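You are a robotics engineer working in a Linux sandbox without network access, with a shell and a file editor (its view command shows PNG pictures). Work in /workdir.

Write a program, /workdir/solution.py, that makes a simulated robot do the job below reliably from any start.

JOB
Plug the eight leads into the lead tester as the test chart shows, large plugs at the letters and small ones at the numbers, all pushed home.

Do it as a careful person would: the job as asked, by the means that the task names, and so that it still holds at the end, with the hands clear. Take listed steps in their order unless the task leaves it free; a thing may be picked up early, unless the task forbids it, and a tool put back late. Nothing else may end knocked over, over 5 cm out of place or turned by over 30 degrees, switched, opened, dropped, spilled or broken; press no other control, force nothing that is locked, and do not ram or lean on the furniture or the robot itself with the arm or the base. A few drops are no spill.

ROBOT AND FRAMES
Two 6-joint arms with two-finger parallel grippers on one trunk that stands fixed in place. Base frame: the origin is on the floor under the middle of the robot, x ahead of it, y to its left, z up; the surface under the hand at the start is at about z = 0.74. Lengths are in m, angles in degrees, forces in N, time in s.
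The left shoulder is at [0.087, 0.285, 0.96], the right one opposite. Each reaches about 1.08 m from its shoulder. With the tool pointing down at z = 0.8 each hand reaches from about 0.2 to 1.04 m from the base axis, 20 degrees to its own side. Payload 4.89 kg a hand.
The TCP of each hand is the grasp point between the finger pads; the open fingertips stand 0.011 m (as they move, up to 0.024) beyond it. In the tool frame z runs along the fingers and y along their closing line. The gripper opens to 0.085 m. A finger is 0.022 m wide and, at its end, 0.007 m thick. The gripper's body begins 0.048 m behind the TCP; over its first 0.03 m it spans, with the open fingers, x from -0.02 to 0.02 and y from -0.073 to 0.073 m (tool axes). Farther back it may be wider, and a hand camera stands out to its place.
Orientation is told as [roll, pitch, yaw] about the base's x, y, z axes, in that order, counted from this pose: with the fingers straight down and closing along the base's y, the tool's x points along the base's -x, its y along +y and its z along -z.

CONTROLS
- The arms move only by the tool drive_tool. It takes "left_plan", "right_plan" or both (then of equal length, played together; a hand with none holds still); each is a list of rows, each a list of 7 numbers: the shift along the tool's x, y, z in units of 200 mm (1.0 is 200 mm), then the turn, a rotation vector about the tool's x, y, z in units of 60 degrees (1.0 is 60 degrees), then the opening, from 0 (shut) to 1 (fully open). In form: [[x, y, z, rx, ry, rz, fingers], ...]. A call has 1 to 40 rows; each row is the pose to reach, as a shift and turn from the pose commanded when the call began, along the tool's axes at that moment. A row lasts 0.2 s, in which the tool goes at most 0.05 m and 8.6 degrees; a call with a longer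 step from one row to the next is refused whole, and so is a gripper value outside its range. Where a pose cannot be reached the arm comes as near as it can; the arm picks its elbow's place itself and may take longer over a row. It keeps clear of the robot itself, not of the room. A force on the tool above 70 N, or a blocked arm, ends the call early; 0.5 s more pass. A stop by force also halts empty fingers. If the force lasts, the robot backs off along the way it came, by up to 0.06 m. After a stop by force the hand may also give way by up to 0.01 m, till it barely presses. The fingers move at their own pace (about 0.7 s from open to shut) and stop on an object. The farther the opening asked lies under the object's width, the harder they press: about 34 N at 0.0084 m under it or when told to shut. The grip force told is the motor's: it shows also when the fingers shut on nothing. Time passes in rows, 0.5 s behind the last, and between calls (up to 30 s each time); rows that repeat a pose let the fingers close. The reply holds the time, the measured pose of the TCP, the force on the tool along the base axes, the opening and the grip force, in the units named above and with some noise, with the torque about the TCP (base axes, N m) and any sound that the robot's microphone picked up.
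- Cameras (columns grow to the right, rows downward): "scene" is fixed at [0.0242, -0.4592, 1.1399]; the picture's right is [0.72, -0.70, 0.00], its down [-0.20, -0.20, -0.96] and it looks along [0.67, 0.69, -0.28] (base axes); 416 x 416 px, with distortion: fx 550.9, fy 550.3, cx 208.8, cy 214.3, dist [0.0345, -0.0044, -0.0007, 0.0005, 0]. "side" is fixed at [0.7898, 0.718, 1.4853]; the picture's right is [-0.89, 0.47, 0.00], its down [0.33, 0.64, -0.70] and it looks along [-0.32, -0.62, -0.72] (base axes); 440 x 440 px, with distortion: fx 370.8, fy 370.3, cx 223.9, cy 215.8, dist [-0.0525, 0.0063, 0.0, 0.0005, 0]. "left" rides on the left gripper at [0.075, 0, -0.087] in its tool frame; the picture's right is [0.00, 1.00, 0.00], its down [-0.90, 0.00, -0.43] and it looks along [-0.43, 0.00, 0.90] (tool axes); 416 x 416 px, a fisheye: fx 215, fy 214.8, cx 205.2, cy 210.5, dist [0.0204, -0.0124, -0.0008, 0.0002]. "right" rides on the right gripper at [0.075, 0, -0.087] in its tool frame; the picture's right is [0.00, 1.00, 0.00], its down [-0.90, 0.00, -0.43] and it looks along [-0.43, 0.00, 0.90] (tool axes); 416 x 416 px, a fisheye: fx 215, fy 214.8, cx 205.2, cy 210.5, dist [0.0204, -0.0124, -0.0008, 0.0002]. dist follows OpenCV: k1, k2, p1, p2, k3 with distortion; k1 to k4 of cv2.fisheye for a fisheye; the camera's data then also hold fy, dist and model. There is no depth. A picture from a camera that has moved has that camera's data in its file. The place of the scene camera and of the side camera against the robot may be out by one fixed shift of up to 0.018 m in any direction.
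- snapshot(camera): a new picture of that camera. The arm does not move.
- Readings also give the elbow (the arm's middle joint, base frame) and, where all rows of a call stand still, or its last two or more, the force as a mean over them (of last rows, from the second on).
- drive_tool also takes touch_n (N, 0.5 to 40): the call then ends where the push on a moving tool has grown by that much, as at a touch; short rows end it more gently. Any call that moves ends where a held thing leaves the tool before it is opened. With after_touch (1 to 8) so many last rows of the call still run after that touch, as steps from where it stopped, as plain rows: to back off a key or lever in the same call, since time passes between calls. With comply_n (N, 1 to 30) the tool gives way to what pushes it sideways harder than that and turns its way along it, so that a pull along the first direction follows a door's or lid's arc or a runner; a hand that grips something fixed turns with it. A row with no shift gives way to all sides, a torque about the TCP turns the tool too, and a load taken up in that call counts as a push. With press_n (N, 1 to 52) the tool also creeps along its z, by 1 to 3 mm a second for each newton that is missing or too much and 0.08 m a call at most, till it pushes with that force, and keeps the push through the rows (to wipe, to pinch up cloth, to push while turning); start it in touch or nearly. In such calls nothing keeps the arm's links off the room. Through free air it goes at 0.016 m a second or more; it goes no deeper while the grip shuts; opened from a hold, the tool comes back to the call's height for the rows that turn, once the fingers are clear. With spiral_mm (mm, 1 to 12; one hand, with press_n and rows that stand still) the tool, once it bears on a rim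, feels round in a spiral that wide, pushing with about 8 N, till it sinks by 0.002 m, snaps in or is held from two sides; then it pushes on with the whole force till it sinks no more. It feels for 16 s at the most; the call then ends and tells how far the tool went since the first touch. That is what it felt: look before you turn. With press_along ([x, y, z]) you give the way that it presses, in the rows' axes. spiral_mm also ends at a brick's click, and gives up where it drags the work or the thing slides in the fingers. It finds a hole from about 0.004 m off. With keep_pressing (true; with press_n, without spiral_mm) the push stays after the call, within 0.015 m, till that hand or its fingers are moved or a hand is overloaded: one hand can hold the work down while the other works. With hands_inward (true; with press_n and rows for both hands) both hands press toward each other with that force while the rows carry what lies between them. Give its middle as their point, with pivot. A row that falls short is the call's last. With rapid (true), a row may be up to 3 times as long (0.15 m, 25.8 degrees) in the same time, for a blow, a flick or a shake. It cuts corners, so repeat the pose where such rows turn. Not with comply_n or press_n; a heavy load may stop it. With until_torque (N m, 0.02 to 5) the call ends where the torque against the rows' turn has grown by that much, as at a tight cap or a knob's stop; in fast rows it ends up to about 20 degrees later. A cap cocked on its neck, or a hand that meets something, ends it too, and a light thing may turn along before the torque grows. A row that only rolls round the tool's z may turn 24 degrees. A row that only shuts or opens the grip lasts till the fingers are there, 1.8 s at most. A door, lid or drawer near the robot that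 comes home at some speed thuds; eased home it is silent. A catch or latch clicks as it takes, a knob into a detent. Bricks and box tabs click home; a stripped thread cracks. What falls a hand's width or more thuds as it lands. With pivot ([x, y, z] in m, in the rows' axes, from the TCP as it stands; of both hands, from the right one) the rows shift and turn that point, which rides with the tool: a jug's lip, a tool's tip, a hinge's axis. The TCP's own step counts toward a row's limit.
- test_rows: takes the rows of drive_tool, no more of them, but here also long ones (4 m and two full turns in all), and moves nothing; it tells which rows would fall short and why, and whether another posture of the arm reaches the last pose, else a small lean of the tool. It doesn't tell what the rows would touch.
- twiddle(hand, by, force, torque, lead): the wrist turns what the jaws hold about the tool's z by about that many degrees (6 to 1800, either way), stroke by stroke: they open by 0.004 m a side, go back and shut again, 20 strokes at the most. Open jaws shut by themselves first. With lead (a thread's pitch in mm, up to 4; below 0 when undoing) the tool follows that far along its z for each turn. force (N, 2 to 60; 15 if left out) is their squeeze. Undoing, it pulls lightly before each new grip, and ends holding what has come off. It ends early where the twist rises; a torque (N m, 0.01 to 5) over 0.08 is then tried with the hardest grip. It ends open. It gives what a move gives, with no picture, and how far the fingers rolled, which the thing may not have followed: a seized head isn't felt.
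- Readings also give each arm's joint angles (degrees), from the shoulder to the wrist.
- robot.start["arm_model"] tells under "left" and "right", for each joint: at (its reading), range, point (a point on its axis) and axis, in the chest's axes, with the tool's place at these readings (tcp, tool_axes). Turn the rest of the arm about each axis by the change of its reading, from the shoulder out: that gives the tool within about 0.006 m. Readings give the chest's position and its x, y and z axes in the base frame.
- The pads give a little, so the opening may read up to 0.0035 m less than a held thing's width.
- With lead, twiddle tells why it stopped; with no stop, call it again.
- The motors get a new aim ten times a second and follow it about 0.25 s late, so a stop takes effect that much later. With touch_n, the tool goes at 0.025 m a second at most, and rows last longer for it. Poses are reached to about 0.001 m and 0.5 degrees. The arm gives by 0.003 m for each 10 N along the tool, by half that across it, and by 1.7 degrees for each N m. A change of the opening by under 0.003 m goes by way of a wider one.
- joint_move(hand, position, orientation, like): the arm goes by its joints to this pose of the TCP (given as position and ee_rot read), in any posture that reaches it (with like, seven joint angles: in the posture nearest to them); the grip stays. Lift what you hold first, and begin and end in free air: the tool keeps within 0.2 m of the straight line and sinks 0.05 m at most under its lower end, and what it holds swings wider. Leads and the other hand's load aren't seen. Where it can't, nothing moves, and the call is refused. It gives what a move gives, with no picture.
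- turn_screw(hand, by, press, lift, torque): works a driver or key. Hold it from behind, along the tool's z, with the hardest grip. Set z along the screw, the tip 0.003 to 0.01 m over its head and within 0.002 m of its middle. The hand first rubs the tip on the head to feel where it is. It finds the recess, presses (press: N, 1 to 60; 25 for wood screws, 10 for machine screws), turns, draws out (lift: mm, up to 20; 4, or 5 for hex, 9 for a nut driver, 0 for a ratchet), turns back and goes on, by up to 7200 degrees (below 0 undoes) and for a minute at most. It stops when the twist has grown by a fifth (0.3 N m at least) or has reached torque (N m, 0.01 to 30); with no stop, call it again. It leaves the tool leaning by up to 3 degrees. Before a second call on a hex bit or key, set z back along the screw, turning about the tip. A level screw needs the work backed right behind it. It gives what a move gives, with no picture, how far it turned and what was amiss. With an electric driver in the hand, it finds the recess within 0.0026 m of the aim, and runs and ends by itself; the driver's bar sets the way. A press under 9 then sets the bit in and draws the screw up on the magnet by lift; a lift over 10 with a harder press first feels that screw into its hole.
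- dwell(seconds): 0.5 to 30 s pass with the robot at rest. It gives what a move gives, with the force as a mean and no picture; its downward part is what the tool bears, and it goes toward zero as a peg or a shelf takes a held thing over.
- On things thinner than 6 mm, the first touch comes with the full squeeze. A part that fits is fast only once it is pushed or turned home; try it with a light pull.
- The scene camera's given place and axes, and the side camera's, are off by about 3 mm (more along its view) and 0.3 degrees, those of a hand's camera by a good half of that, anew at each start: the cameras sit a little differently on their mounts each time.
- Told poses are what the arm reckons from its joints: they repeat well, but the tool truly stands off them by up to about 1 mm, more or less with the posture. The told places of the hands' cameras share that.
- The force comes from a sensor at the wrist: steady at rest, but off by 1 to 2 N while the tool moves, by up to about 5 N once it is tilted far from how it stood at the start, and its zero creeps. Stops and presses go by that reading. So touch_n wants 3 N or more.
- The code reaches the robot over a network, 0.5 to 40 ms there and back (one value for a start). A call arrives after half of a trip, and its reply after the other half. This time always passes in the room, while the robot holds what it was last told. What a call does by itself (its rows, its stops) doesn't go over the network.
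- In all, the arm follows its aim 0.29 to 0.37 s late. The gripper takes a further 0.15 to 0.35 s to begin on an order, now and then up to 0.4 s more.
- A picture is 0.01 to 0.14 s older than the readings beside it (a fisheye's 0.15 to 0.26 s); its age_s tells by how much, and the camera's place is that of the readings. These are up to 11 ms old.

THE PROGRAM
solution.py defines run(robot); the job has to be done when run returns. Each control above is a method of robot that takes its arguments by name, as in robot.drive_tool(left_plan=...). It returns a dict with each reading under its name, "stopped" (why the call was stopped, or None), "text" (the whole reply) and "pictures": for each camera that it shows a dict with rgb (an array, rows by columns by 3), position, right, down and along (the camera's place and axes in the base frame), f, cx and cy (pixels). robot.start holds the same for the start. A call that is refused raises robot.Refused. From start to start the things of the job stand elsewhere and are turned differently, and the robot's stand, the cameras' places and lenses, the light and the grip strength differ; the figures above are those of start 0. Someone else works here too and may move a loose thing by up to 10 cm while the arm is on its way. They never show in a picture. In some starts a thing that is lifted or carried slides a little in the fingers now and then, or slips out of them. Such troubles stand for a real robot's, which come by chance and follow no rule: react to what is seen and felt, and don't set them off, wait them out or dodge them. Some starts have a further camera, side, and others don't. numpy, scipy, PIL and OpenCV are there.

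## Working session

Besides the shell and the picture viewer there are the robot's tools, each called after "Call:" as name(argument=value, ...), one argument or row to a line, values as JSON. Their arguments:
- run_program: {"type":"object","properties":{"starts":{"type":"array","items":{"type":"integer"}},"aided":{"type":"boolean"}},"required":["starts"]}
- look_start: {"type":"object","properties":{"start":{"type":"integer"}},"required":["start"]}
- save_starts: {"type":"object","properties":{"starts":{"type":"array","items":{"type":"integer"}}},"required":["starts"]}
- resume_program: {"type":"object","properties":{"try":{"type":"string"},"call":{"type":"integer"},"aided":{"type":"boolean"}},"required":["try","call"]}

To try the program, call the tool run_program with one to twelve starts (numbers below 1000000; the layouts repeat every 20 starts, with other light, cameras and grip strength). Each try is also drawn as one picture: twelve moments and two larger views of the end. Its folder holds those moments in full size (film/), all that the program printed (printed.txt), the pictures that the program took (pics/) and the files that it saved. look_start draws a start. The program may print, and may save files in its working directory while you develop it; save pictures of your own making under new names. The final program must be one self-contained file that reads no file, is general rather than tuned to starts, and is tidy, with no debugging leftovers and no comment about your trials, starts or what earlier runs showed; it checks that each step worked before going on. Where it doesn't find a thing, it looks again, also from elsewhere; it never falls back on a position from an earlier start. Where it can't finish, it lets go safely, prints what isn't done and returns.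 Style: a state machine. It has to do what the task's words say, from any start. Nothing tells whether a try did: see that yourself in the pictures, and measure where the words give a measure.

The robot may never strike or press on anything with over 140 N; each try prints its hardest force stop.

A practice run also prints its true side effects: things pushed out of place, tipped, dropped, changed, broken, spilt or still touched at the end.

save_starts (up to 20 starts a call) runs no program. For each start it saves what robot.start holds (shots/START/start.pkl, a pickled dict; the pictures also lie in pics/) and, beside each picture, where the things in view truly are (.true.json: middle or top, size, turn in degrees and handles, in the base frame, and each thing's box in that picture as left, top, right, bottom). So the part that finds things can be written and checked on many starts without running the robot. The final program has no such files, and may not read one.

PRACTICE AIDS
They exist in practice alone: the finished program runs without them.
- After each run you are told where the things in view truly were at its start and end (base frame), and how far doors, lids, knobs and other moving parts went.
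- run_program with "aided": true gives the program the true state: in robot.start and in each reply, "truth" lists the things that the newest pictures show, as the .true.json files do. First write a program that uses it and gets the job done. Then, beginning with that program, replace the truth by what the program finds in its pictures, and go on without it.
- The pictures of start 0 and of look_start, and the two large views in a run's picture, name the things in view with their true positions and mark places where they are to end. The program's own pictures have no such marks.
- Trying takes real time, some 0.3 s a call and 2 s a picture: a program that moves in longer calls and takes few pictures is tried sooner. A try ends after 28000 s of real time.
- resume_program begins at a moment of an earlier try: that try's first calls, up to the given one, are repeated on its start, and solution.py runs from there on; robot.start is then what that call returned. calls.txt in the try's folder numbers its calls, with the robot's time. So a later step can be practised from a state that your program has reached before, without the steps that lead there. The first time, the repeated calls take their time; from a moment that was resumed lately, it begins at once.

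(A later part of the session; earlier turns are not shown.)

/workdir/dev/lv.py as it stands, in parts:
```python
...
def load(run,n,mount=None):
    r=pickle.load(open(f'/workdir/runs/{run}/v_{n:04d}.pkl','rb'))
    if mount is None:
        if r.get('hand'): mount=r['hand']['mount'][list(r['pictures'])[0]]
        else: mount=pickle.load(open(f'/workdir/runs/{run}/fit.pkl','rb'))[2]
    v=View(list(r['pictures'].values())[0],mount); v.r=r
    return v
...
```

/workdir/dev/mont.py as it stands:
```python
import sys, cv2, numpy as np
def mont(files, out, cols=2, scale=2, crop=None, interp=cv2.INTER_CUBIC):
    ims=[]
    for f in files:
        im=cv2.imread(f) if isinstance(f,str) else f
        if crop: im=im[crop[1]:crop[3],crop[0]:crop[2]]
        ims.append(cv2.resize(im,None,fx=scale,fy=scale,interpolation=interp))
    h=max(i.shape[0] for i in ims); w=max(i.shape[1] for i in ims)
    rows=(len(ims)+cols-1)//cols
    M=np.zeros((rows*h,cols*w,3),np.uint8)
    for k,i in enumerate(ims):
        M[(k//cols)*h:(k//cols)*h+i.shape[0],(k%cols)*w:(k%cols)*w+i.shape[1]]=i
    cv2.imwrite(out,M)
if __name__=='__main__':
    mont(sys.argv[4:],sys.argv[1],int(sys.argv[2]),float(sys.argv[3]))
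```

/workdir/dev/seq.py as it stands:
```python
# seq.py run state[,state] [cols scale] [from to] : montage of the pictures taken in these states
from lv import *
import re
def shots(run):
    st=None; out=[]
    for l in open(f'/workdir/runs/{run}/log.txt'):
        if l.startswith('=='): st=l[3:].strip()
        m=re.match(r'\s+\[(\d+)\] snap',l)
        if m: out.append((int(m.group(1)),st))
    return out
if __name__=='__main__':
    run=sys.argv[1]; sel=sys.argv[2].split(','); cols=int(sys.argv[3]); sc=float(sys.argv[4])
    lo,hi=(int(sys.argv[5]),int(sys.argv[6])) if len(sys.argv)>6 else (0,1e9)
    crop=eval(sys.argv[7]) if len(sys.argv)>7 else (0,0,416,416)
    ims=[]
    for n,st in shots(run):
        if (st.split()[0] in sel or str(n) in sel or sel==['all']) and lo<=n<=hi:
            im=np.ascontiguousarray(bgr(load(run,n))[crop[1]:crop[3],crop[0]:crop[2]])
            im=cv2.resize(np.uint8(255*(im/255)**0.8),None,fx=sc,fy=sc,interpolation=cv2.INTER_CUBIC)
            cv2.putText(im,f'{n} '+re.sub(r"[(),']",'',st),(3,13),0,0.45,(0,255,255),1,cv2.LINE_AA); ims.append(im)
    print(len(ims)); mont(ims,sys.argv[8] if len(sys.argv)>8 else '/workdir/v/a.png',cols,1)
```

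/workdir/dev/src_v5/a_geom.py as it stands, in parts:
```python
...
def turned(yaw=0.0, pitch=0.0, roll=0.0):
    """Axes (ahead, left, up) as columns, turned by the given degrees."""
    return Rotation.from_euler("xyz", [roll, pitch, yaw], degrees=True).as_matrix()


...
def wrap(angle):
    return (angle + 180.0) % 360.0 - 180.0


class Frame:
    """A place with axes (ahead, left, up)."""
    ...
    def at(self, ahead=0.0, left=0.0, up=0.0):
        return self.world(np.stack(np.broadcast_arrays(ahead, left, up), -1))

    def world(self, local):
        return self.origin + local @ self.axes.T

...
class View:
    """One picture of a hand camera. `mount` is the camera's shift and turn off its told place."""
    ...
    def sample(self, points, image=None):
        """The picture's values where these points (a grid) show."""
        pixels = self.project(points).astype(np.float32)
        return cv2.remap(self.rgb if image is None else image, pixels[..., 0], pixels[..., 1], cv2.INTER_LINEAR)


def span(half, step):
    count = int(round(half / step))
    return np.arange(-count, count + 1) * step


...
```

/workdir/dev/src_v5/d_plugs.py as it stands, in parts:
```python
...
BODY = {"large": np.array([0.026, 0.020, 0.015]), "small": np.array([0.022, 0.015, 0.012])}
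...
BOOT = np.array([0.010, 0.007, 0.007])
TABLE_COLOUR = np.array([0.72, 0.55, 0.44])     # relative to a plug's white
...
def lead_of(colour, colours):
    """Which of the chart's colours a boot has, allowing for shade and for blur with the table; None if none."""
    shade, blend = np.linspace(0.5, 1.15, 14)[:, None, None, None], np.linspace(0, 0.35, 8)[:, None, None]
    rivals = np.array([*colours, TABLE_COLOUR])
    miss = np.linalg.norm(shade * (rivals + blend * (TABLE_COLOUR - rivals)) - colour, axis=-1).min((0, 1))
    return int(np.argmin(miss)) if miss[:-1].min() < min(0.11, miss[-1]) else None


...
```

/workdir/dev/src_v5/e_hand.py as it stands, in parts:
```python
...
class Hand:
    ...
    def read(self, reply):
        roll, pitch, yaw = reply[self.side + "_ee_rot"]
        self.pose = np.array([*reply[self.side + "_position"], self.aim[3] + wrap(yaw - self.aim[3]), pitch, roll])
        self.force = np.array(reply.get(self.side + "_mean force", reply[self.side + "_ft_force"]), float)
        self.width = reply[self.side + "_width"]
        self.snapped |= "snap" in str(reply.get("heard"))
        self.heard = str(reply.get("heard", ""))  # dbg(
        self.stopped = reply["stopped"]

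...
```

View /workdir/v/a.png

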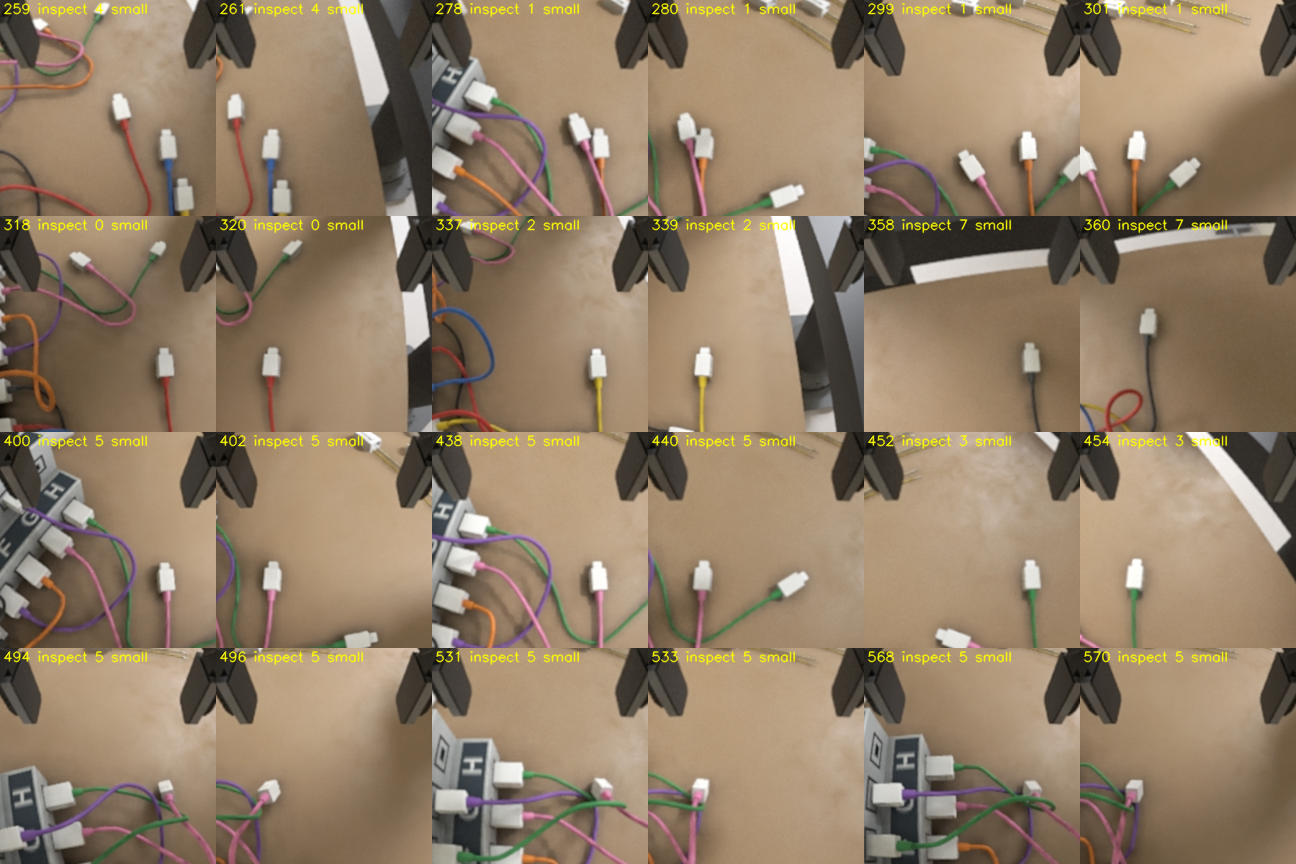

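```bash
cd /workdir && sed -n '690,770p' runs/024_start92/log.txt | cut -c1-170 | grep -v "try \[" ; cd dev; python seq.py 024_start92 all 3 1.5 205 246 "(70,60,346,336)"
```

```text
    spot [-228 -118] small 0.99 [0.26 0.44 0.26] 3 -136
    spot [-145 -103] small 0.99 [0.44 0.31 0.54] 5 -70
    spot [-152 -172] small 0.98 [0.85 0.49 0.21] 1 -77
    spot [-177 -285] small 0.98 [0.89 0.59 0.72] 6 -35
    spot [-123 -294] large 0.97 [0.88 0.56 0.7 ] 6 -40
    spot [-183 -385] large 0.88 [0.61 0.51 0.39] None 161
    spot [-158 -448] large 0.88 [0.71 0.6  0.49] None 156
    spot [-113 -360] large 0.88 [0.73 0.69 0.62] None -18
    spot [-106 -362] large 0.89 [0.68 0.58 0.45] None 161
== approach (6, 'large')
== inspect (6, 'large')
  [203] t=449.7 (3s) l n=6  p=[0.543, -0.1689, 0.8677] r=[0.1, -0.2, -20.7] F=[-0.17, -0.41, 0.06] w=0.0848  
  [204] snap left
  [205] t=451.5 (1s) l n=5  p=[0.5028, -0.2723, 0.8674] r=[0.1, -0.2, -20.7] F=[-0.53, -0.56, 0.33] w=0.0848  
  [206] snap left
    fit [ 0.4988 -0.2118  0.7479] [-21.  -1.  -5.] 0.955 [0.87 0.55 0.69]
== grasp (6, 'large')
  [207] t=453.3 (2s) l n=5  p=[0.4922, -0.2087, 0.8687] r=[0.3, -0.3, -21.4] F=[-0.35, 0.09, 0.07] w=0.0267  
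  [208] t=454.6 (1s) l n=3  p=[0.4923, -0.209, 0.8043] r=[0.3, -0.2, -21.4] F=[-0.2, -0.5, 0.6] w=0.0267  
  [209] t=456.9 (2s) l n=8 {'touch_n': 4} p=[0.4923, -0.2093, 0.769] r=[0.3, -0.3, -21.4] F=[-0.4, -0.7, 0.5] w=0.0267  
  [210] t=458.1 (1s) l n=1  p=[0.4923, -0.2094, 0.7692] r=[0.3, -0.3, -21.4] F=[-0.37, -0.32, 0.72] w=0.02  
  [211] t=459.4 (1s) l n=1  p=[0.4923, -0.2094, 0.7692] r=[0.3, -0.3, -21.4] F=[-0.35, -0.18, 0.65] w=0.02  
== lift (6, 'large')
  [212] t=473.3 (20s) l n=35 {'touch_n': 6} p=[0.4916, -0.2091, 1.1021] r=[0.1, 0.1, -21.4] F=[-0.3, -0.2, -0.3] w=0.02  
== lay (6, 'large')
  [213] t=476.6 (5s) l n=13  p=[0.4337, -0.1236, 1.1015] r=[-0.2, -0.1, 59.4] F=[-0.58, -0.26, 0.02] w=0.02  
  [214] t=481.4 (10s) l n=21  p=[0.5148, 0.0055, 0.8617] r=[0.1, -0.2, 19.6] F=[0.0, -0.1, 0.6] w=0.02  
== present (6, 'large')
  [215] t=485.6 (10s) l n=16 {'touch_n': 6} p=[0.5149, 0.0059, 0.783] r=[0.1, -0.2, 19.7] F=[-0.17, -0.1, 0.33] w=0.02  
  [216] snap left
== insert (6, 'large')
  [217] t=486.5 (2s) l n=1  p=[0.5182, 0.0067, 0.7832] r=[0.1, -0.1, 19.7] F=[-0.2, -0.1, 0.6] w=0.02  
  [218] t=490.2 (9s) l n=2 {'press_n': 15, 'spiral_mm': 6, 'press_along': [-1, 0, 0]} p=[0.532, 0.0126, 0.7835] r=[1.0, 2.2, 19.6] F=[-6.26, -1.43, 1.04] w=0.02 snap stop
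== let_go (6, 'large')
  [219] t=491.5 (1s) l n=1  p=[0.532, 0.0126, 0.7835] r=[1.0, 2.2, 19.6] F=[-0.63, -0.73, 0.5] w=0.028  
  [220] t=493.3 (1s) l n=6  p=[0.5337, 0.0126, 0.9001] r=[0.1, -0.1, 19.6] F=[-0.1, -0.5, 0.1] w=0.028  
== choose (6, 'large')
== find_plug (6, 'small')
  [221] t=495.0 (1s) l n=5  p=[0.4411, -0.039, 0.903] r=[-0.1, 0.0, 0.1] F=[-1.32, -0.73, 0.14] w=0.0853  
  [222] snap left
    spot [-223   80] small 0.97 [0.23 0.36 0.59] 4 -117
    spot [-197  115] small 0.95 [0.37 0.37 0.4 ] 7 -109
    spot [-181   30] small 0.99 [0.66 0.24 0.21] 0 -100
    spot [-229 -118] small 0.99 [0.23 0.46 0.26] 3 -138
    spot [-146 -103] small 0.99 [0.59 0.34 0.51] 6 -71
    spot [-153 -172] small 0.99 [0.8  0.46 0.24] 1 -78
    spot [-161 -214] small 0.98 [0.84 0.53 0.66] 6 -82
== approach (6, 'small')
== inspect (6, 'small')
  [223] t=498.9 (3s) l n=10  p=[0.4729, -0.0244, 0.8661] r=[-0.2, 0.0, -51.2] F=[0.07, -0.06, 0.01] w=0.0853  
  [224] snap left
  [225] t=500.6 (1s) l n=5  p=[0.3865, -0.0927, 0.8661] r=[-0.2, 0.0, -51.2] F=[-0.67, -0.3, 0.24] w=0.0853  
  [226] snap left
    fit [ 0.4141 -0.0388  0.7471] [-51.  -0.  -1.] 0.987 [0.52 0.3  0.44]
== grasp (6, 'small')
  [227] t=502.5 (1s) l n=5  p=[0.41, -0.0331, 0.8689] r=[-0.1, 0.1, -51.7] F=[-0.24, 0.09, 0.19] w=0.022  
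  [228] t=503.7 (1s) l n=3  p=[0.41, -0.0334, 0.8041] r=[-0.1, 0.2, -51.7] F=[-0.4, -0.2, 0.6] w=0.022  
  [229] t=506.0 (4s) l n=8 {'touch_n': 4} p=[0.4103, -0.0334, 0.7694] r=[-0.1, 0.1, -51.7] F=[0.4, 0.4, 1.8] w=0.0224  
  [230] t=507.4 (5s) l n=1  p=[0.4102, -0.0338, 0.7697] r=[0.2, 0.0, -51.7] F=[1.42, 0.14, 2.24] w=0.0153  
  [231] t=508.7 (4s) l n=1  p=[0.4104, -0.0337, 0.7697] r=[0.2, 0.0, -51.8] F=[0.77, 0.17, 3.35] w=0.0153  
== lift (6, 'small')
  [232] t=515.6 (24s) l n=17 {'touch_n': 6} p=[0.4665, -0.0119, 0.9101] r=[0.2, 0.0, -51.7] F=[-0.1, 0.1, 0.0] w=0.0153  
== carry (6, 'small')
  [233] t=518.9 (9s) l n=13  p=[0.55, 0.0184, 0.8753] r=[0.2, 0.0, 19.3] F=[-0.3, -0.2, 0.1] w=0.0148  
== present (6, 'small')
  [234] t=521.7 (7s) l n=10 {'touch_n': 6} p=[0.5497, 0.0183, 0.8302] r=[0.2, -0.1, 19.3] F=[-0.28, -0.36, 0.28] w=0.0148  
  [235] snap left
== insert (6, 'small')
9
```

View /workdir/v/a.png

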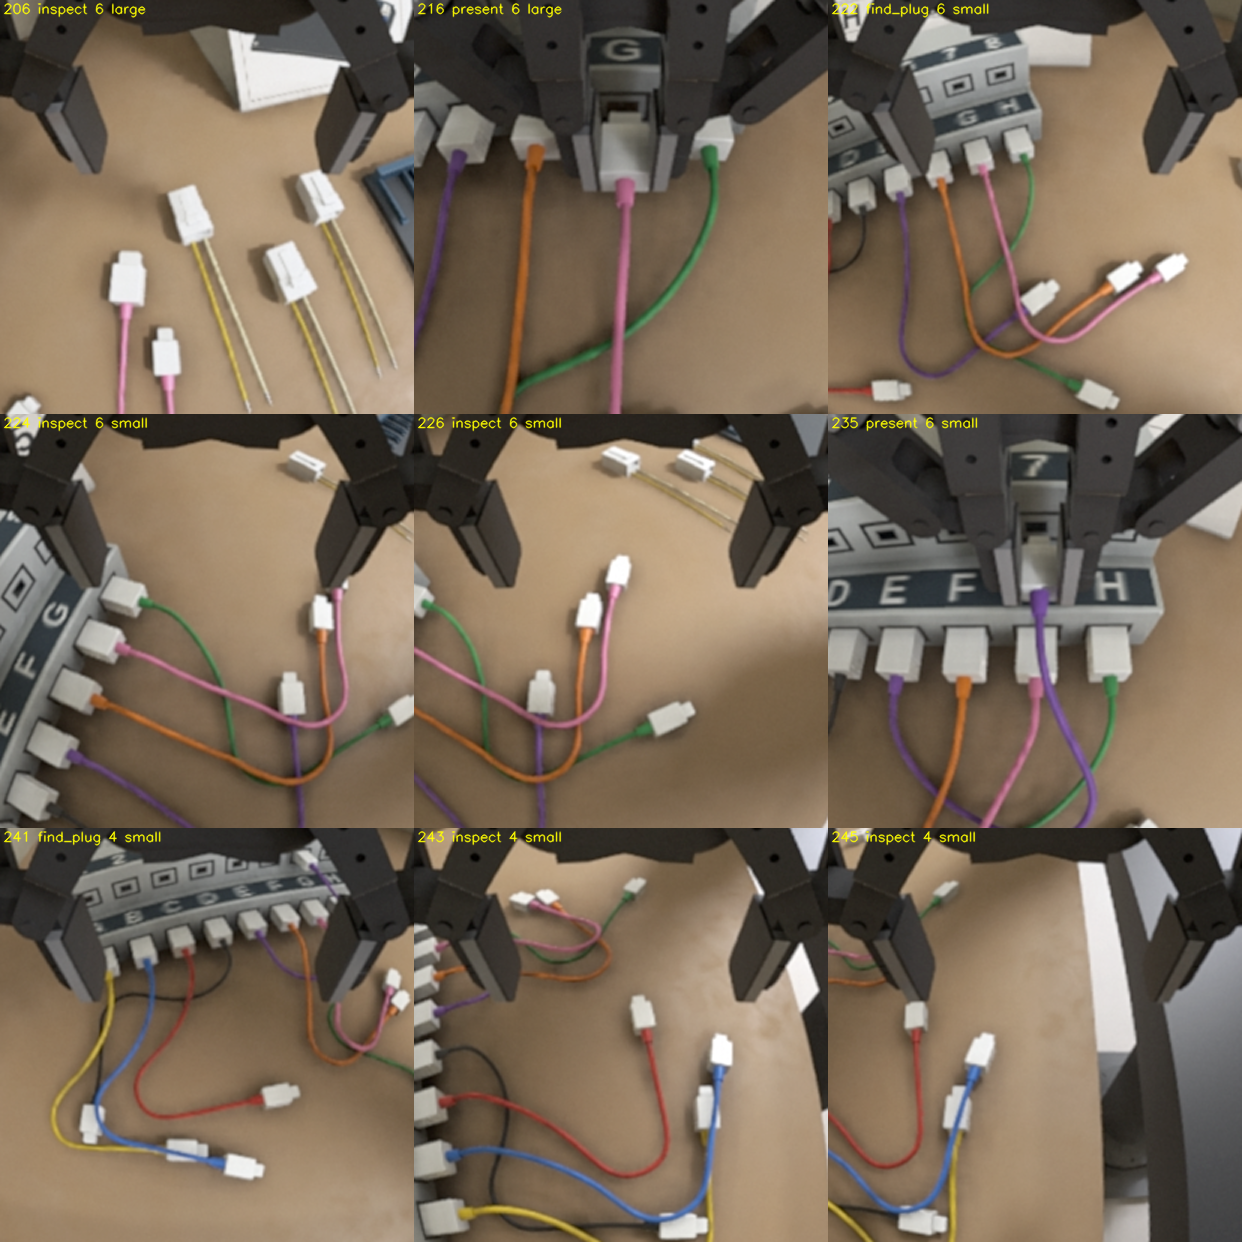

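```bash
cd /workdir/dev && ls ../runs | tr '\n' ' '; cat > t20.py <<'EOF'
from seq import *
GRIP = {"large": np.array([-0.007, 0, 0.0215]), "small": np.array([-0.007, 0, 0.023])}
import os
out=[]
for run in sorted(os.listdir('/workdir/runs')):
    if int(run[:3])<16 or not os.path.exists(f'/workdir/runs/{run}/log.txt'): continue
    for n,st in shots(run):
        if not st.startswith('present'): continue
        try: v=load(run,n)
        except Exception as e: continue
        h=v.r['hand']; side=h['side']; lead,kind=h['key']
        r,p,y=v.r[side+'_ee_rot'] if side+'_ee_rot' in v.r else v.r['last'][side+'_ee_rot']
        pos=v.r.get(side+'_position',v.r['last'][side+'_position'])
        fr=Frame(pos,turned(y,p,r)); fr=Frame(fr.world(-GRIP[kind]),fr.axes)
        out.append((run,n,lead,kind,v,fr,h['white'],h['colours']))
print(len(out))
import random; random.seed(1)
ims=[]
for run,n,lead,kind,v,fr,w,c in random.sample(out,72):
    im=v.sample(fr.at(-span(0.03,0.0003)[:,None]-0.01,-span(0.015,0.0003)[None],0.004))
    im=np.uint8(im[...,::-1]).copy(); cv2.putText(im,f'{run[1:3]}/{run[9:]}',(2,10),0,0.35,(0,255,255),1); ims.append(im)
mont(ims,'/workdir/v/a.png',15,1)
pickle.dump([(a,b,c,d,e.r,f.origin,f.axes,g,h) for a,b,c,d,e,f,g,h in out],open('/tmp/held.pkl','wb'))
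EOF
python t20.py
```

```text
002_start0 003_start0 004_start0 005_start0 006_start0 007_start0 008_start17 008_start3 008_start5 008_start8 009_start3 009_start8 010_start10 011_start3 011_start8 012_start8 013_start20 013_start21 013_start22 013_start23 013_start24 013_start25 013_start26 013_start27 013_start28 013_start29 014_start20 015_start43 015_start48 016_start41 016_start45 016_start46 016_start47 016_start51 016_start56 017_start45 018_start40 018_start44 018_start46 018_start47 018_start51 018_start56 019_start47 019_start62 019_start69 019_start70 019_start72 019_start73 020_start72 021_start72 022_start72 022_start74 022_start75 022_start77 023_start74 024_start78 024_start79 024_start92 024_start94 024_start95 024_start97 Traceback (most recent call last):
  File "/workdir/dev/t20.py", line 11, in <module>
    h=v.r['hand']; side=h['side']; lead,kind=h['key']
                        ~^^^^^^^^
KeyError: 'side'
```

View /workdir/v/a.png

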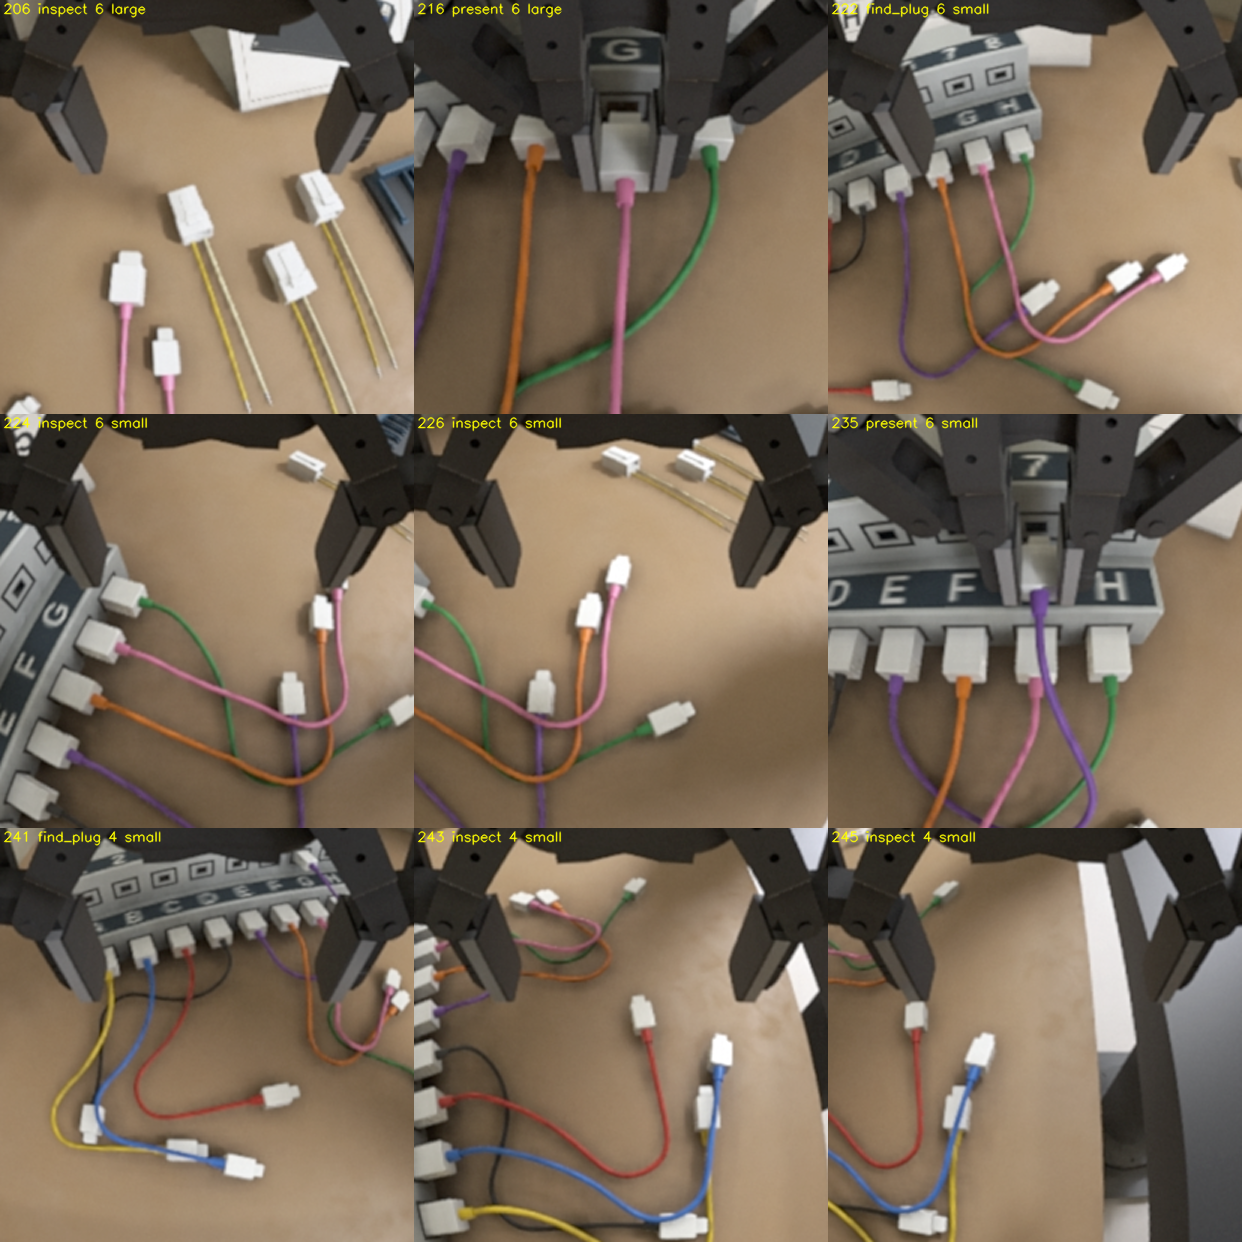

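```bash
cd /workdir/dev && sed -i "s/side=h\['side'\]/side=list(v.r['pictures'])[0]/; s/lead,kind=h\['key'\]/lead,kind=eval(st[st.index('('):])/" t20.py && sed -i "s/^        r,p,y=/        if 'white' not in h: continue\n        r,p,y=/" t20.py && python t20.py
```

```text
444
```

View /workdir/v/a.png

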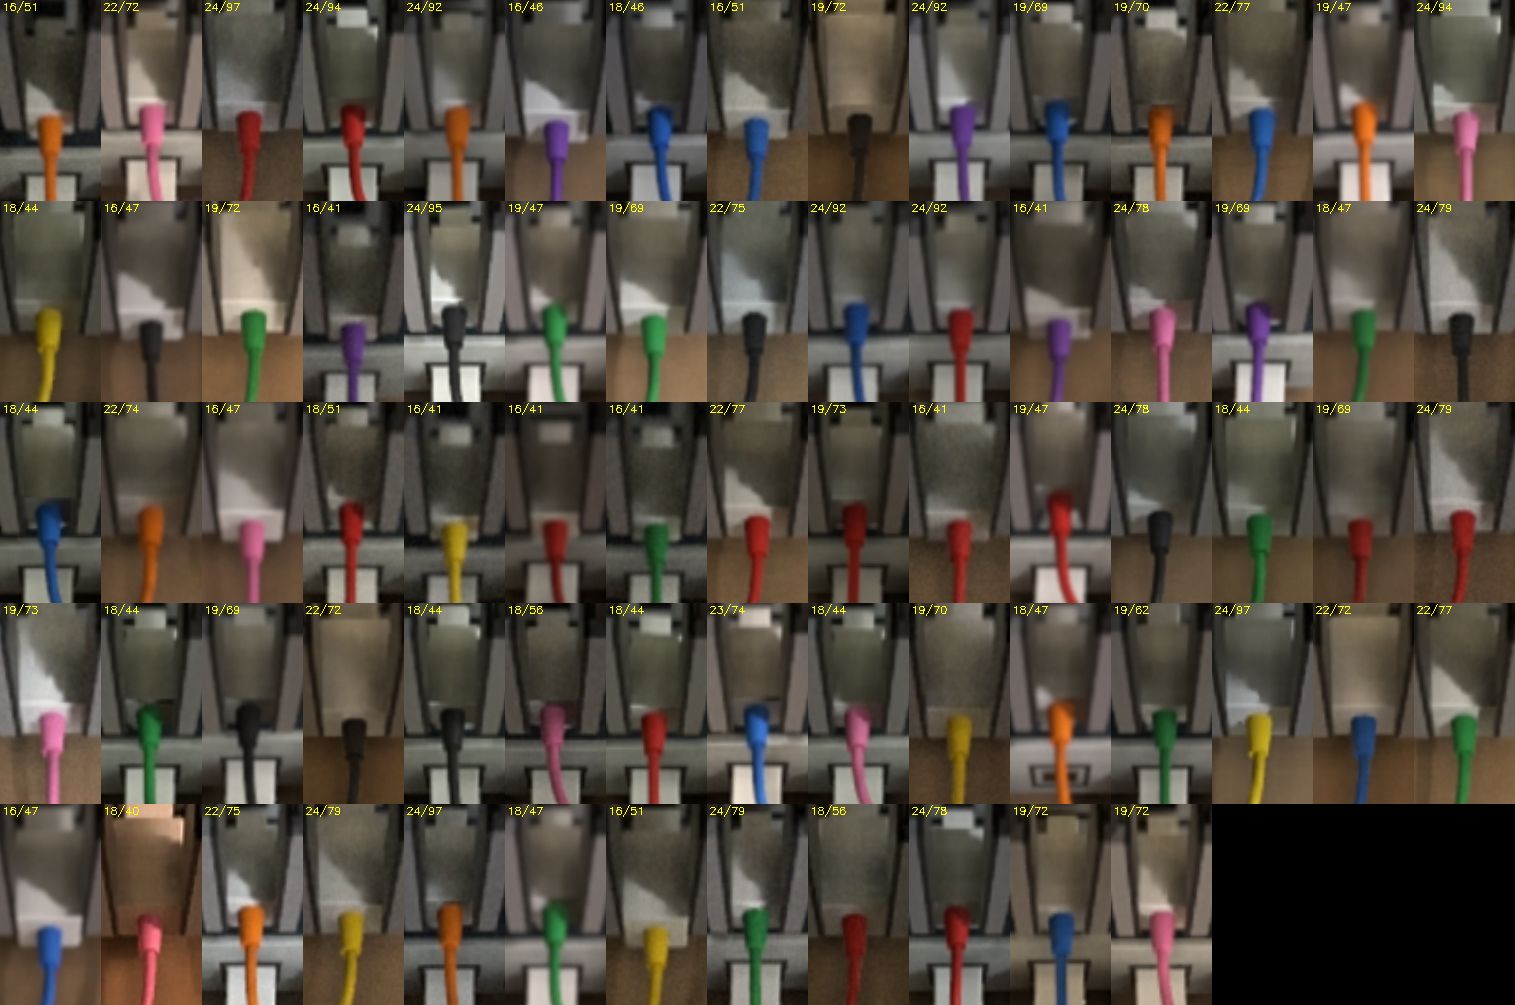

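```bash
cd /workdir/dev && cat > t21.py <<'EOF'
from lv import *
D=pickle.load(open('/tmp/held.pkl','rb'))
res=[]
for run,n,lead,kind,r,o,ax,w,c in D:
    side=list(r['pictures'])[0]
    v=View(r['pictures'][side],r['hand']['mount'][side]); fr=Frame(o,ax)
    back=-(BODY[kind][0]+BOOT[0])/2
    col=np.median(v.sample(fr.at(back-0.001+span(0.003,0.001)[:,None],span(0.0015,0.0005)[None],0.003)),(0,1))/w
    shade=np.clip(c@col/(c*c).sum(1),0.4,1.5)
    miss=np.linalg.norm(shade[:,None]*c-col,axis=1)/(np.linalg.norm(col)+0.15)
    o=np.argsort(miss)
    res.append((run,n,lead,o[0],miss[lead],np.delete(miss,lead).min(),shade[lead],lead_of(col,c),col))
print(sum(r[2]==r[3] for r in res),len(res), sum(r[2]==r[7] for r in res))
for r in sorted(res,key=lambda r:r[5]-r[4])[:14]: print(*r[:4],*np.round(r[4:7],2),r[7],r[8].round(2))
print()
for r in sorted(res,key=lambda r:-r[4])[:8]: print(*r[:4],*np.round(r[4:7],2),r[7],r[8].round(2))
print(np.percentile([r[6] for r in res],[0,1,50,99,100]))
print()
for r in res:
    if r[2]!=r[7]: print(*r[:4],*np.round(r[4:7],2),r[7],r[8].round(2))
EOF
python t21.py
```

```text
439 444 437
018_start47 383 7 6 0.45 0.2 1.5 None [0.72 0.71 0.69]
018_start47 160 1 6 0.43 0.18 1.1 None [0.84 0.81 0.81]
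016_start51 381 4 6 0.43 0.2 0.7 None [0.5  0.5  0.47]
024_start92 235 6 5 0.23 0.02 0.48 5 [0.38 0.24 0.57]
016_start41 336 7 6 0.33 0.21 1.5 None [0.54 0.56 0.55]
016_start46 335 5 5 0.19 0.19 1.21 None [0.68 0.63 0.81]
022_start72 460 2 2 0.07 0.15 0.49 2 [0.52 0.41 0.05]
018_start44 273 1 1 0.11 0.2 0.67 1 [0.65 0.37 0.22]
016_start41 294 1 1 0.08 0.17 0.86 1 [0.87 0.52 0.26]
019_start72 48 2 2 0.06 0.16 0.63 2 [0.66 0.53 0.08]
022_start72 118 2 2 0.06 0.16 0.66 2 [0.69 0.55 0.08]
019_start72 314 1 1 0.08 0.19 0.59 1 [0.61 0.29 0.06]
019_start72 120 1 1 0.07 0.18 0.62 1 [0.64 0.31 0.07]
022_start72 479 1 1 0.07 0.19 0.57 1 [0.6  0.29 0.06]

018_start47 383 7 6 0.45 0.2 1.5 None [0.72 0.71 0.69]
018_start47 160 1 6 0.43 0.18 1.1 None [0.84 0.81 0.81]
016_start51 381 4 6 0.43 0.2 0.7 None [0.5  0.5  0.47]
016_start41 336 7 6 0.33 0.21 1.5 None [0.54 0.56 0.55]
024_start92 235 6 5 0.23 0.02 0.48 5 [0.38 0.24 0.57]
016_start46 335 5 5 0.19 0.19 1.21 None [0.68 0.63 0.81]
022_start72 166 7 7 0.11 0.6 0.4 7 [0.1  0.09 0.08]
018_start44 273 1 1 0.11 0.2 0.67 1 [0.65 0.37 0.22]
[0.40000001 0.40866339 0.79726979 1.11785365 1.5       ]

016_start41 336 7 6 0.33 0.21 1.5 None [0.54 0.56 0.55]
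016_start46 335 5 5 0.19 0.19 1.21 None [0.68 0.63 0.81]
016_start51 381 4 6 0.43 0.2 0.7 None [0.5  0.5  0.47]
018_start47 160 1 6 0.43 0.18 1.1 None [0.84 0.81 0.81]
018_start47 383 7 6 0.45 0.2 1.5 None [0.72 0.71 0.69]
022_start74 636 4 4 0.09 0.22 0.4 None [0.11 0.18 0.33]
024_start92 235 6 5 0.23 0.02 0.48 5 [0.38 0.24 0.57]
```

```bash
cd /workdir/dev && cat > t22.py <<'EOF'
from seq import *
import os
res=[]
for run in sorted(os.listdir('/workdir/runs')):
    if run[:3] not in ('019','024'): continue
    for l in open(f'/workdir/runs/{run}/log.txt'):
        m=re.match(r'\s+\[(\d+)\] snap',l)
        if m: n=int(m.group(1)); c=None
        m=re.match(r'\s+spot \[(.*?)\] (\w+) ([\d.]+) \[(.*?)\] (\d) ',l)
        if m and float(m.group(3))>0.93:
            if c is None: c=pickle.load(open(f'/workdir/runs/{run}/v_{n:04d}.pkl','rb'))['hand']['colours']
            col=np.array(m.group(4).split(),float); lead=int(m.group(5))
            shade, blend = np.linspace(0.5, 1.15, 14)[:, None, None], np.linspace(0, 0.35, 8)[:, None]
            miss=np.linalg.norm(shade*(c[lead]+blend*(TABLE_COLOUR-c[lead]))-col,axis=-1)
            i,j=np.unravel_index(miss.argmin(),miss.shape)
            res.append((run,n,m.group(1),lead,float(m.group(3)),miss.min(),shade[i,0,0],blend[j,0],np.linalg.norm(0.9*(c[lead]+0.1*(TABLE_COLOUR-c[lead]))-col)))
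R=np.array([r[3:] for r in res])
for k in range(8):
    s=R[R[:,0]==k]; print(k,len(s),*[np.percentile(s[:,j],[1,50,99]).round(2) for j in (2,3,4,5)])
for r in sorted(res,key=lambda r:-r[8])[:16]: print(*r[:4],*np.round(r[4:],2))
print()
for r in sorted(res,key=lambda r:-r[5])[:10]: print(*r[:4],*np.round(r[4:],2))
EOF
python t22.py; python seq.py 018_start47 160,383 2 2 0 999 "(130,60,290,260)" /workdir/v/b.png
```

```text
0 115 [0.   0.02 0.05] [0.7  0.85 0.99] [0.05 0.15 0.35] [0.02 0.08 0.17]
1 138 [0.   0.02 0.05] [0.65 0.85 1.05] [0.   0.25 0.35] [0.02 0.13 0.27]
2 139 [0.01 0.02 0.07] [0.67 0.9  1.13] [0.1  0.3  0.35] [0.03 0.11 0.35]
3 153 [0.   0.02 0.03] [0.63 0.75 1.  ] [0.1  0.2  0.32] [0.02 0.11 0.22]
4 99 [0.01 0.02 0.09] [0.7 0.9 1. ] [0.1  0.2  0.35] [0.03 0.08 0.33]
5 181 [0.01 0.02 0.03] [0.55 0.7  0.96] [0.1  0.2  0.35] [0.03 0.19 0.42]
6 120 [0.01 0.02 0.05] [0.7  0.8  1.05] [0.06 0.25 0.35] [0.03 0.19 0.41]
7 158 [0.   0.01 0.04] [0.5  0.65 1.15] [0.08 0.2  0.35] [0.01 0.08 0.18]
024_start95 104 -121  -29 5 0.99 0.02 0.55 0.35 0.45
024_start95 104 -174  -50 5 0.99 0.01 0.55 0.35 0.43
024_start95 80 -121  -29 5 0.99 0.01 0.55 0.3 0.42
024_start95 202 -152 -309 6 0.99 0.04 0.7 0.35 0.42
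024_start95 130 -152 -309 6 0.99 0.05 0.7 0.3 0.41
024_start92 222 -146 -103 6 0.99 0.03 0.6 0.0 0.41
024_start95 80 -174  -49 5 0.99 0.02 0.55 0.25 0.41
024_start95 106 -152 -309 6 0.99 0.04 0.7 0.3 0.4
024_start95 178 -152 -309 6 0.97 0.05 0.7 0.3 0.4
024_start92 241 -152  176 4 0.98 0.01 0.55 0.3 0.4
024_start95 154 -152 -309 6 0.99 0.04 0.75 0.35 0.38
024_start95 82 -152 -309 6 0.98 0.03 0.75 0.35 0.37
024_start97 24 -117   96 2 0.98 0.06 0.7 0.35 0.36
024_start95 84 -174  -50 5 0.99 0.01 0.6 0.25 0.36
024_start95 26 -161   71 2 0.99 0.02 0.65 0.25 0.36
024_start79 80 -243 -230 6 0.99 0.02 0.7 0.35 0.35

024_start92 241 -197  114 4 0.98 0.1 0.85 0.35 0.27
024_start92 198 -198  114 4 0.98 0.09 0.75 0.35 0.31
024_start95 57 -211   49 2 0.99 0.09 1.05 0.35 0.2
024_start95 57 -177 -179 1 0.98 0.08 1.05 0.35 0.19
024_start92 198 -152  176 7 0.98 0.08 0.9 0.0 0.11
024_start78 58 -72   2 2 0.99 0.07 1.05 0.35 0.18
024_start97 24 -117   96 2 0.98 0.06 0.7 0.35 0.36
024_start97 103 -62 255 0 0.99 0.06 0.8 0.15 0.09
024_start79 24 -52 136 2 0.98 0.06 0.75 0.35 0.31
024_start95 35 -212   49 2 0.98 0.06 0.85 0.35 0.19
2
```

View /workdir/v/b.png

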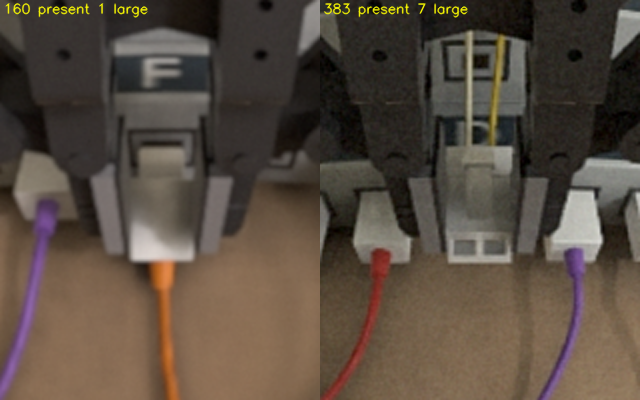

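```bash
cd /workdir/dev && cat > t23.py <<'EOF'
from seq import *
import os
for run in sorted(os.listdir('/workdir/runs')):
    if run[:3] not in ('019','022','023','024'): continue
    hist=[]
    for l in open(f'/workdir/runs/{run}/log.txt'):
        m=re.match(r'\s+\[(\d+)\] snap',l)
        if m: n=int(m.group(1))
        m=re.match(r'\s+spot \[(.*?)\] (\w+) ([\d.]+) \[(.*?)\] (\w+) (-?\d+)',l)
        if m and float(m.group(3))>0.93:
            p=np.array(m.group(1).split(),float); e=(n,p,m.group(2),m.group(5),int(m.group(6)),m.group(3),m.group(4))
            old=[h for h in hist if np.linalg.norm(h[1]-p)<6 and h[2]==e[2] and abs(wrap(h[4]-e[4]))<15]
            if old and old[-1][3]!=e[3] and abs(p[1])<330: print(run,p,e[2],[(h[0],h[3]) for h in old[-4:]],'->',n,e[3],e[5],e[6])
            hist.append(e)
EOF
python t23.py
```

```text
022_start74 [-227. -150.] small [(174, '3'), (176, '3')] -> 196 None 0.99 0.45 0.46 0.25
022_start74 [-227. -150.] small [(174, '3'), (176, '3'), (196, 'None')] -> 220 2 0.99 0.45 0.45 0.23
022_start74 [-227. -149.] small [(176, '3'), (196, 'None'), (220, '2'), (244, '2')] -> 246 1 0.99 0.68 0.44 0.21
022_start74 [-163.  244.] small [(194, '4'), (198, '4'), (218, '4'), (242, '4')] -> 250 5 0.95 0.43 0.43 0.52
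022_start74 [-227. -150.] small [(196, 'None'), (220, '2'), (244, '2'), (246, '1')] -> 252 2 0.99 0.52 0.41 0.21
022_start74 [-228. -150.] small [(220, '2'), (244, '2'), (246, '1'), (252, '2')] -> 254 3 0.99 0.24 0.4  0.22
022_start74 [-162.  243.] small [(218, '4'), (242, '4'), (250, '5')] -> 270 4 0.95 0.41 0.43 0.56
022_start74 [-163.  243.] small [(250, '5'), (270, '4'), (290, '4'), (322, '4')] -> 330 5 0.95 0.44 0.43 0.52
022_start74 [-162.  244.] small [(270, '4'), (290, '4'), (322, '4'), (330, '5')] -> 354 4 0.96 0.41 0.43 0.57
022_start74 [-232.   -8.] small [(382, '0'), (402, '0'), (404, '0')] -> 422 5 0.99 0.41 0.28 0.5 
022_start74 [-163.  244.] small [(360, '4'), (380, '4'), (400, '4'), (422, '4')] -> 430 5 0.95 0.43 0.42 0.51
022_start74 [-161.  248.] small [(380, '4'), (400, '4'), (422, '4'), (430, '5')] -> 524 4 0.99 0.27 0.42 0.72
022_start77 [-182. -185.] large [(28, '1'), (30, '1')] -> 33 None 0.97 0. 0. 0.
022_start77 [-184. -184.] large [(28, '1'), (30, '1'), (33, 'None')] -> 57 1 0.95 0.86 0.52 0.28
023_start74 [-163.  244.] small [(3, '4')] -> 11 5 0.95 0.44 0.43 0.5 
023_start74 [-162.  244.] small [(3, '4'), (11, '5')] -> 36 4 0.95 0.41 0.44 0.59
023_start74 [-163.  244.] small [(3, '4'), (11, '5'), (36, '4')] -> 44 5 0.95 0.43 0.43 0.53
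023_start74 [-162.  244.] small [(3, '4'), (11, '5'), (36, '4'), (44, '5')] -> 65 4 0.95 0.42 0.44 0.59
023_start74 [-163.  244.] small [(11, '5'), (36, '4'), (44, '5'), (65, '4')] -> 73 5 0.95 0.44 0.43 0.5 
023_start74 [-223.  -14.] small [(67, '5'), (69, '5'), (73, '5'), (75, '5')] -> 98 None 0.99 0.51 0.3  0.29
023_start74 [-223.  -15.] small [(69, '5'), (73, '5'), (75, '5'), (98, 'None')] -> 100 0 0.99 0.67 0.37 0.31
023_start74 [-224.  -15.] small [(75, '5'), (98, 'None'), (100, '0'), (102, '0')] -> 123 5 0.99 0.4  0.27 0.5 
023_start74 [-161.  249.] small [(36, '4'), (44, '5'), (65, '4'), (73, '5')] -> 237 4 0.99 0.33 0.46 0.76
024_start79 [-243. -229.] small [(30, '6')] -> 32 None 0.97 0. 0. 0.
024_start79 [-243. -229.] small [(30, '6'), (32, 'None')] -> 56 6 0.97 0.67 0.41 0.49
024_start79 [-243. -229.] small [(30, '6'), (32, 'None'), (56, '6'), (80, '6')] -> 82 None 0.98 0.01 0.01 0.01
024_start79 [-243. -230.] small [(32, 'None'), (56, '6'), (80, '6'), (82, 'None')] -> 104 6 0.97 0.68 0.42 0.5 
024_start92 [-198.  114.] small [(126, '2'), (150, '2'), (174, '2')] -> 198 4 0.98 0.37 0.42 0.52
024_start92 [-197.  115.] small [(126, '2'), (150, '2'), (174, '2'), (198, '4')] -> 222 7 0.95 0.37 0.37 0.4 
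024_start92 [-146. -103.] small [(154, '5'), (176, '5'), (200, '5'), (202, '5')] -> 222 6 0.99 0.59 0.34 0.51
024_start92 [-197.  114.] small [(150, '2'), (174, '2'), (198, '4'), (222, '7')] -> 241 4 0.98 0.43 0.47 0.6 
024_start92 [-152.  176.] small [(150, '7'), (174, '7'), (178, '7'), (198, '7')] -> 241 4 0.98 0.21 0.29 0.45
024_start92 [-135. -129.] small [(276, '1')] -> 450 6 0.99 0.85 0.52 0.67
024_start97 [-182. -183.] large [(28, '1'), (30, '1')] -> 33 None 0.97 0. 0. 0.
024_start97 [-183. -183.] large [(28, '1'), (30, '1'), (33, 'None')] -> 57 1 0.95 0.81 0.47 0.25
```

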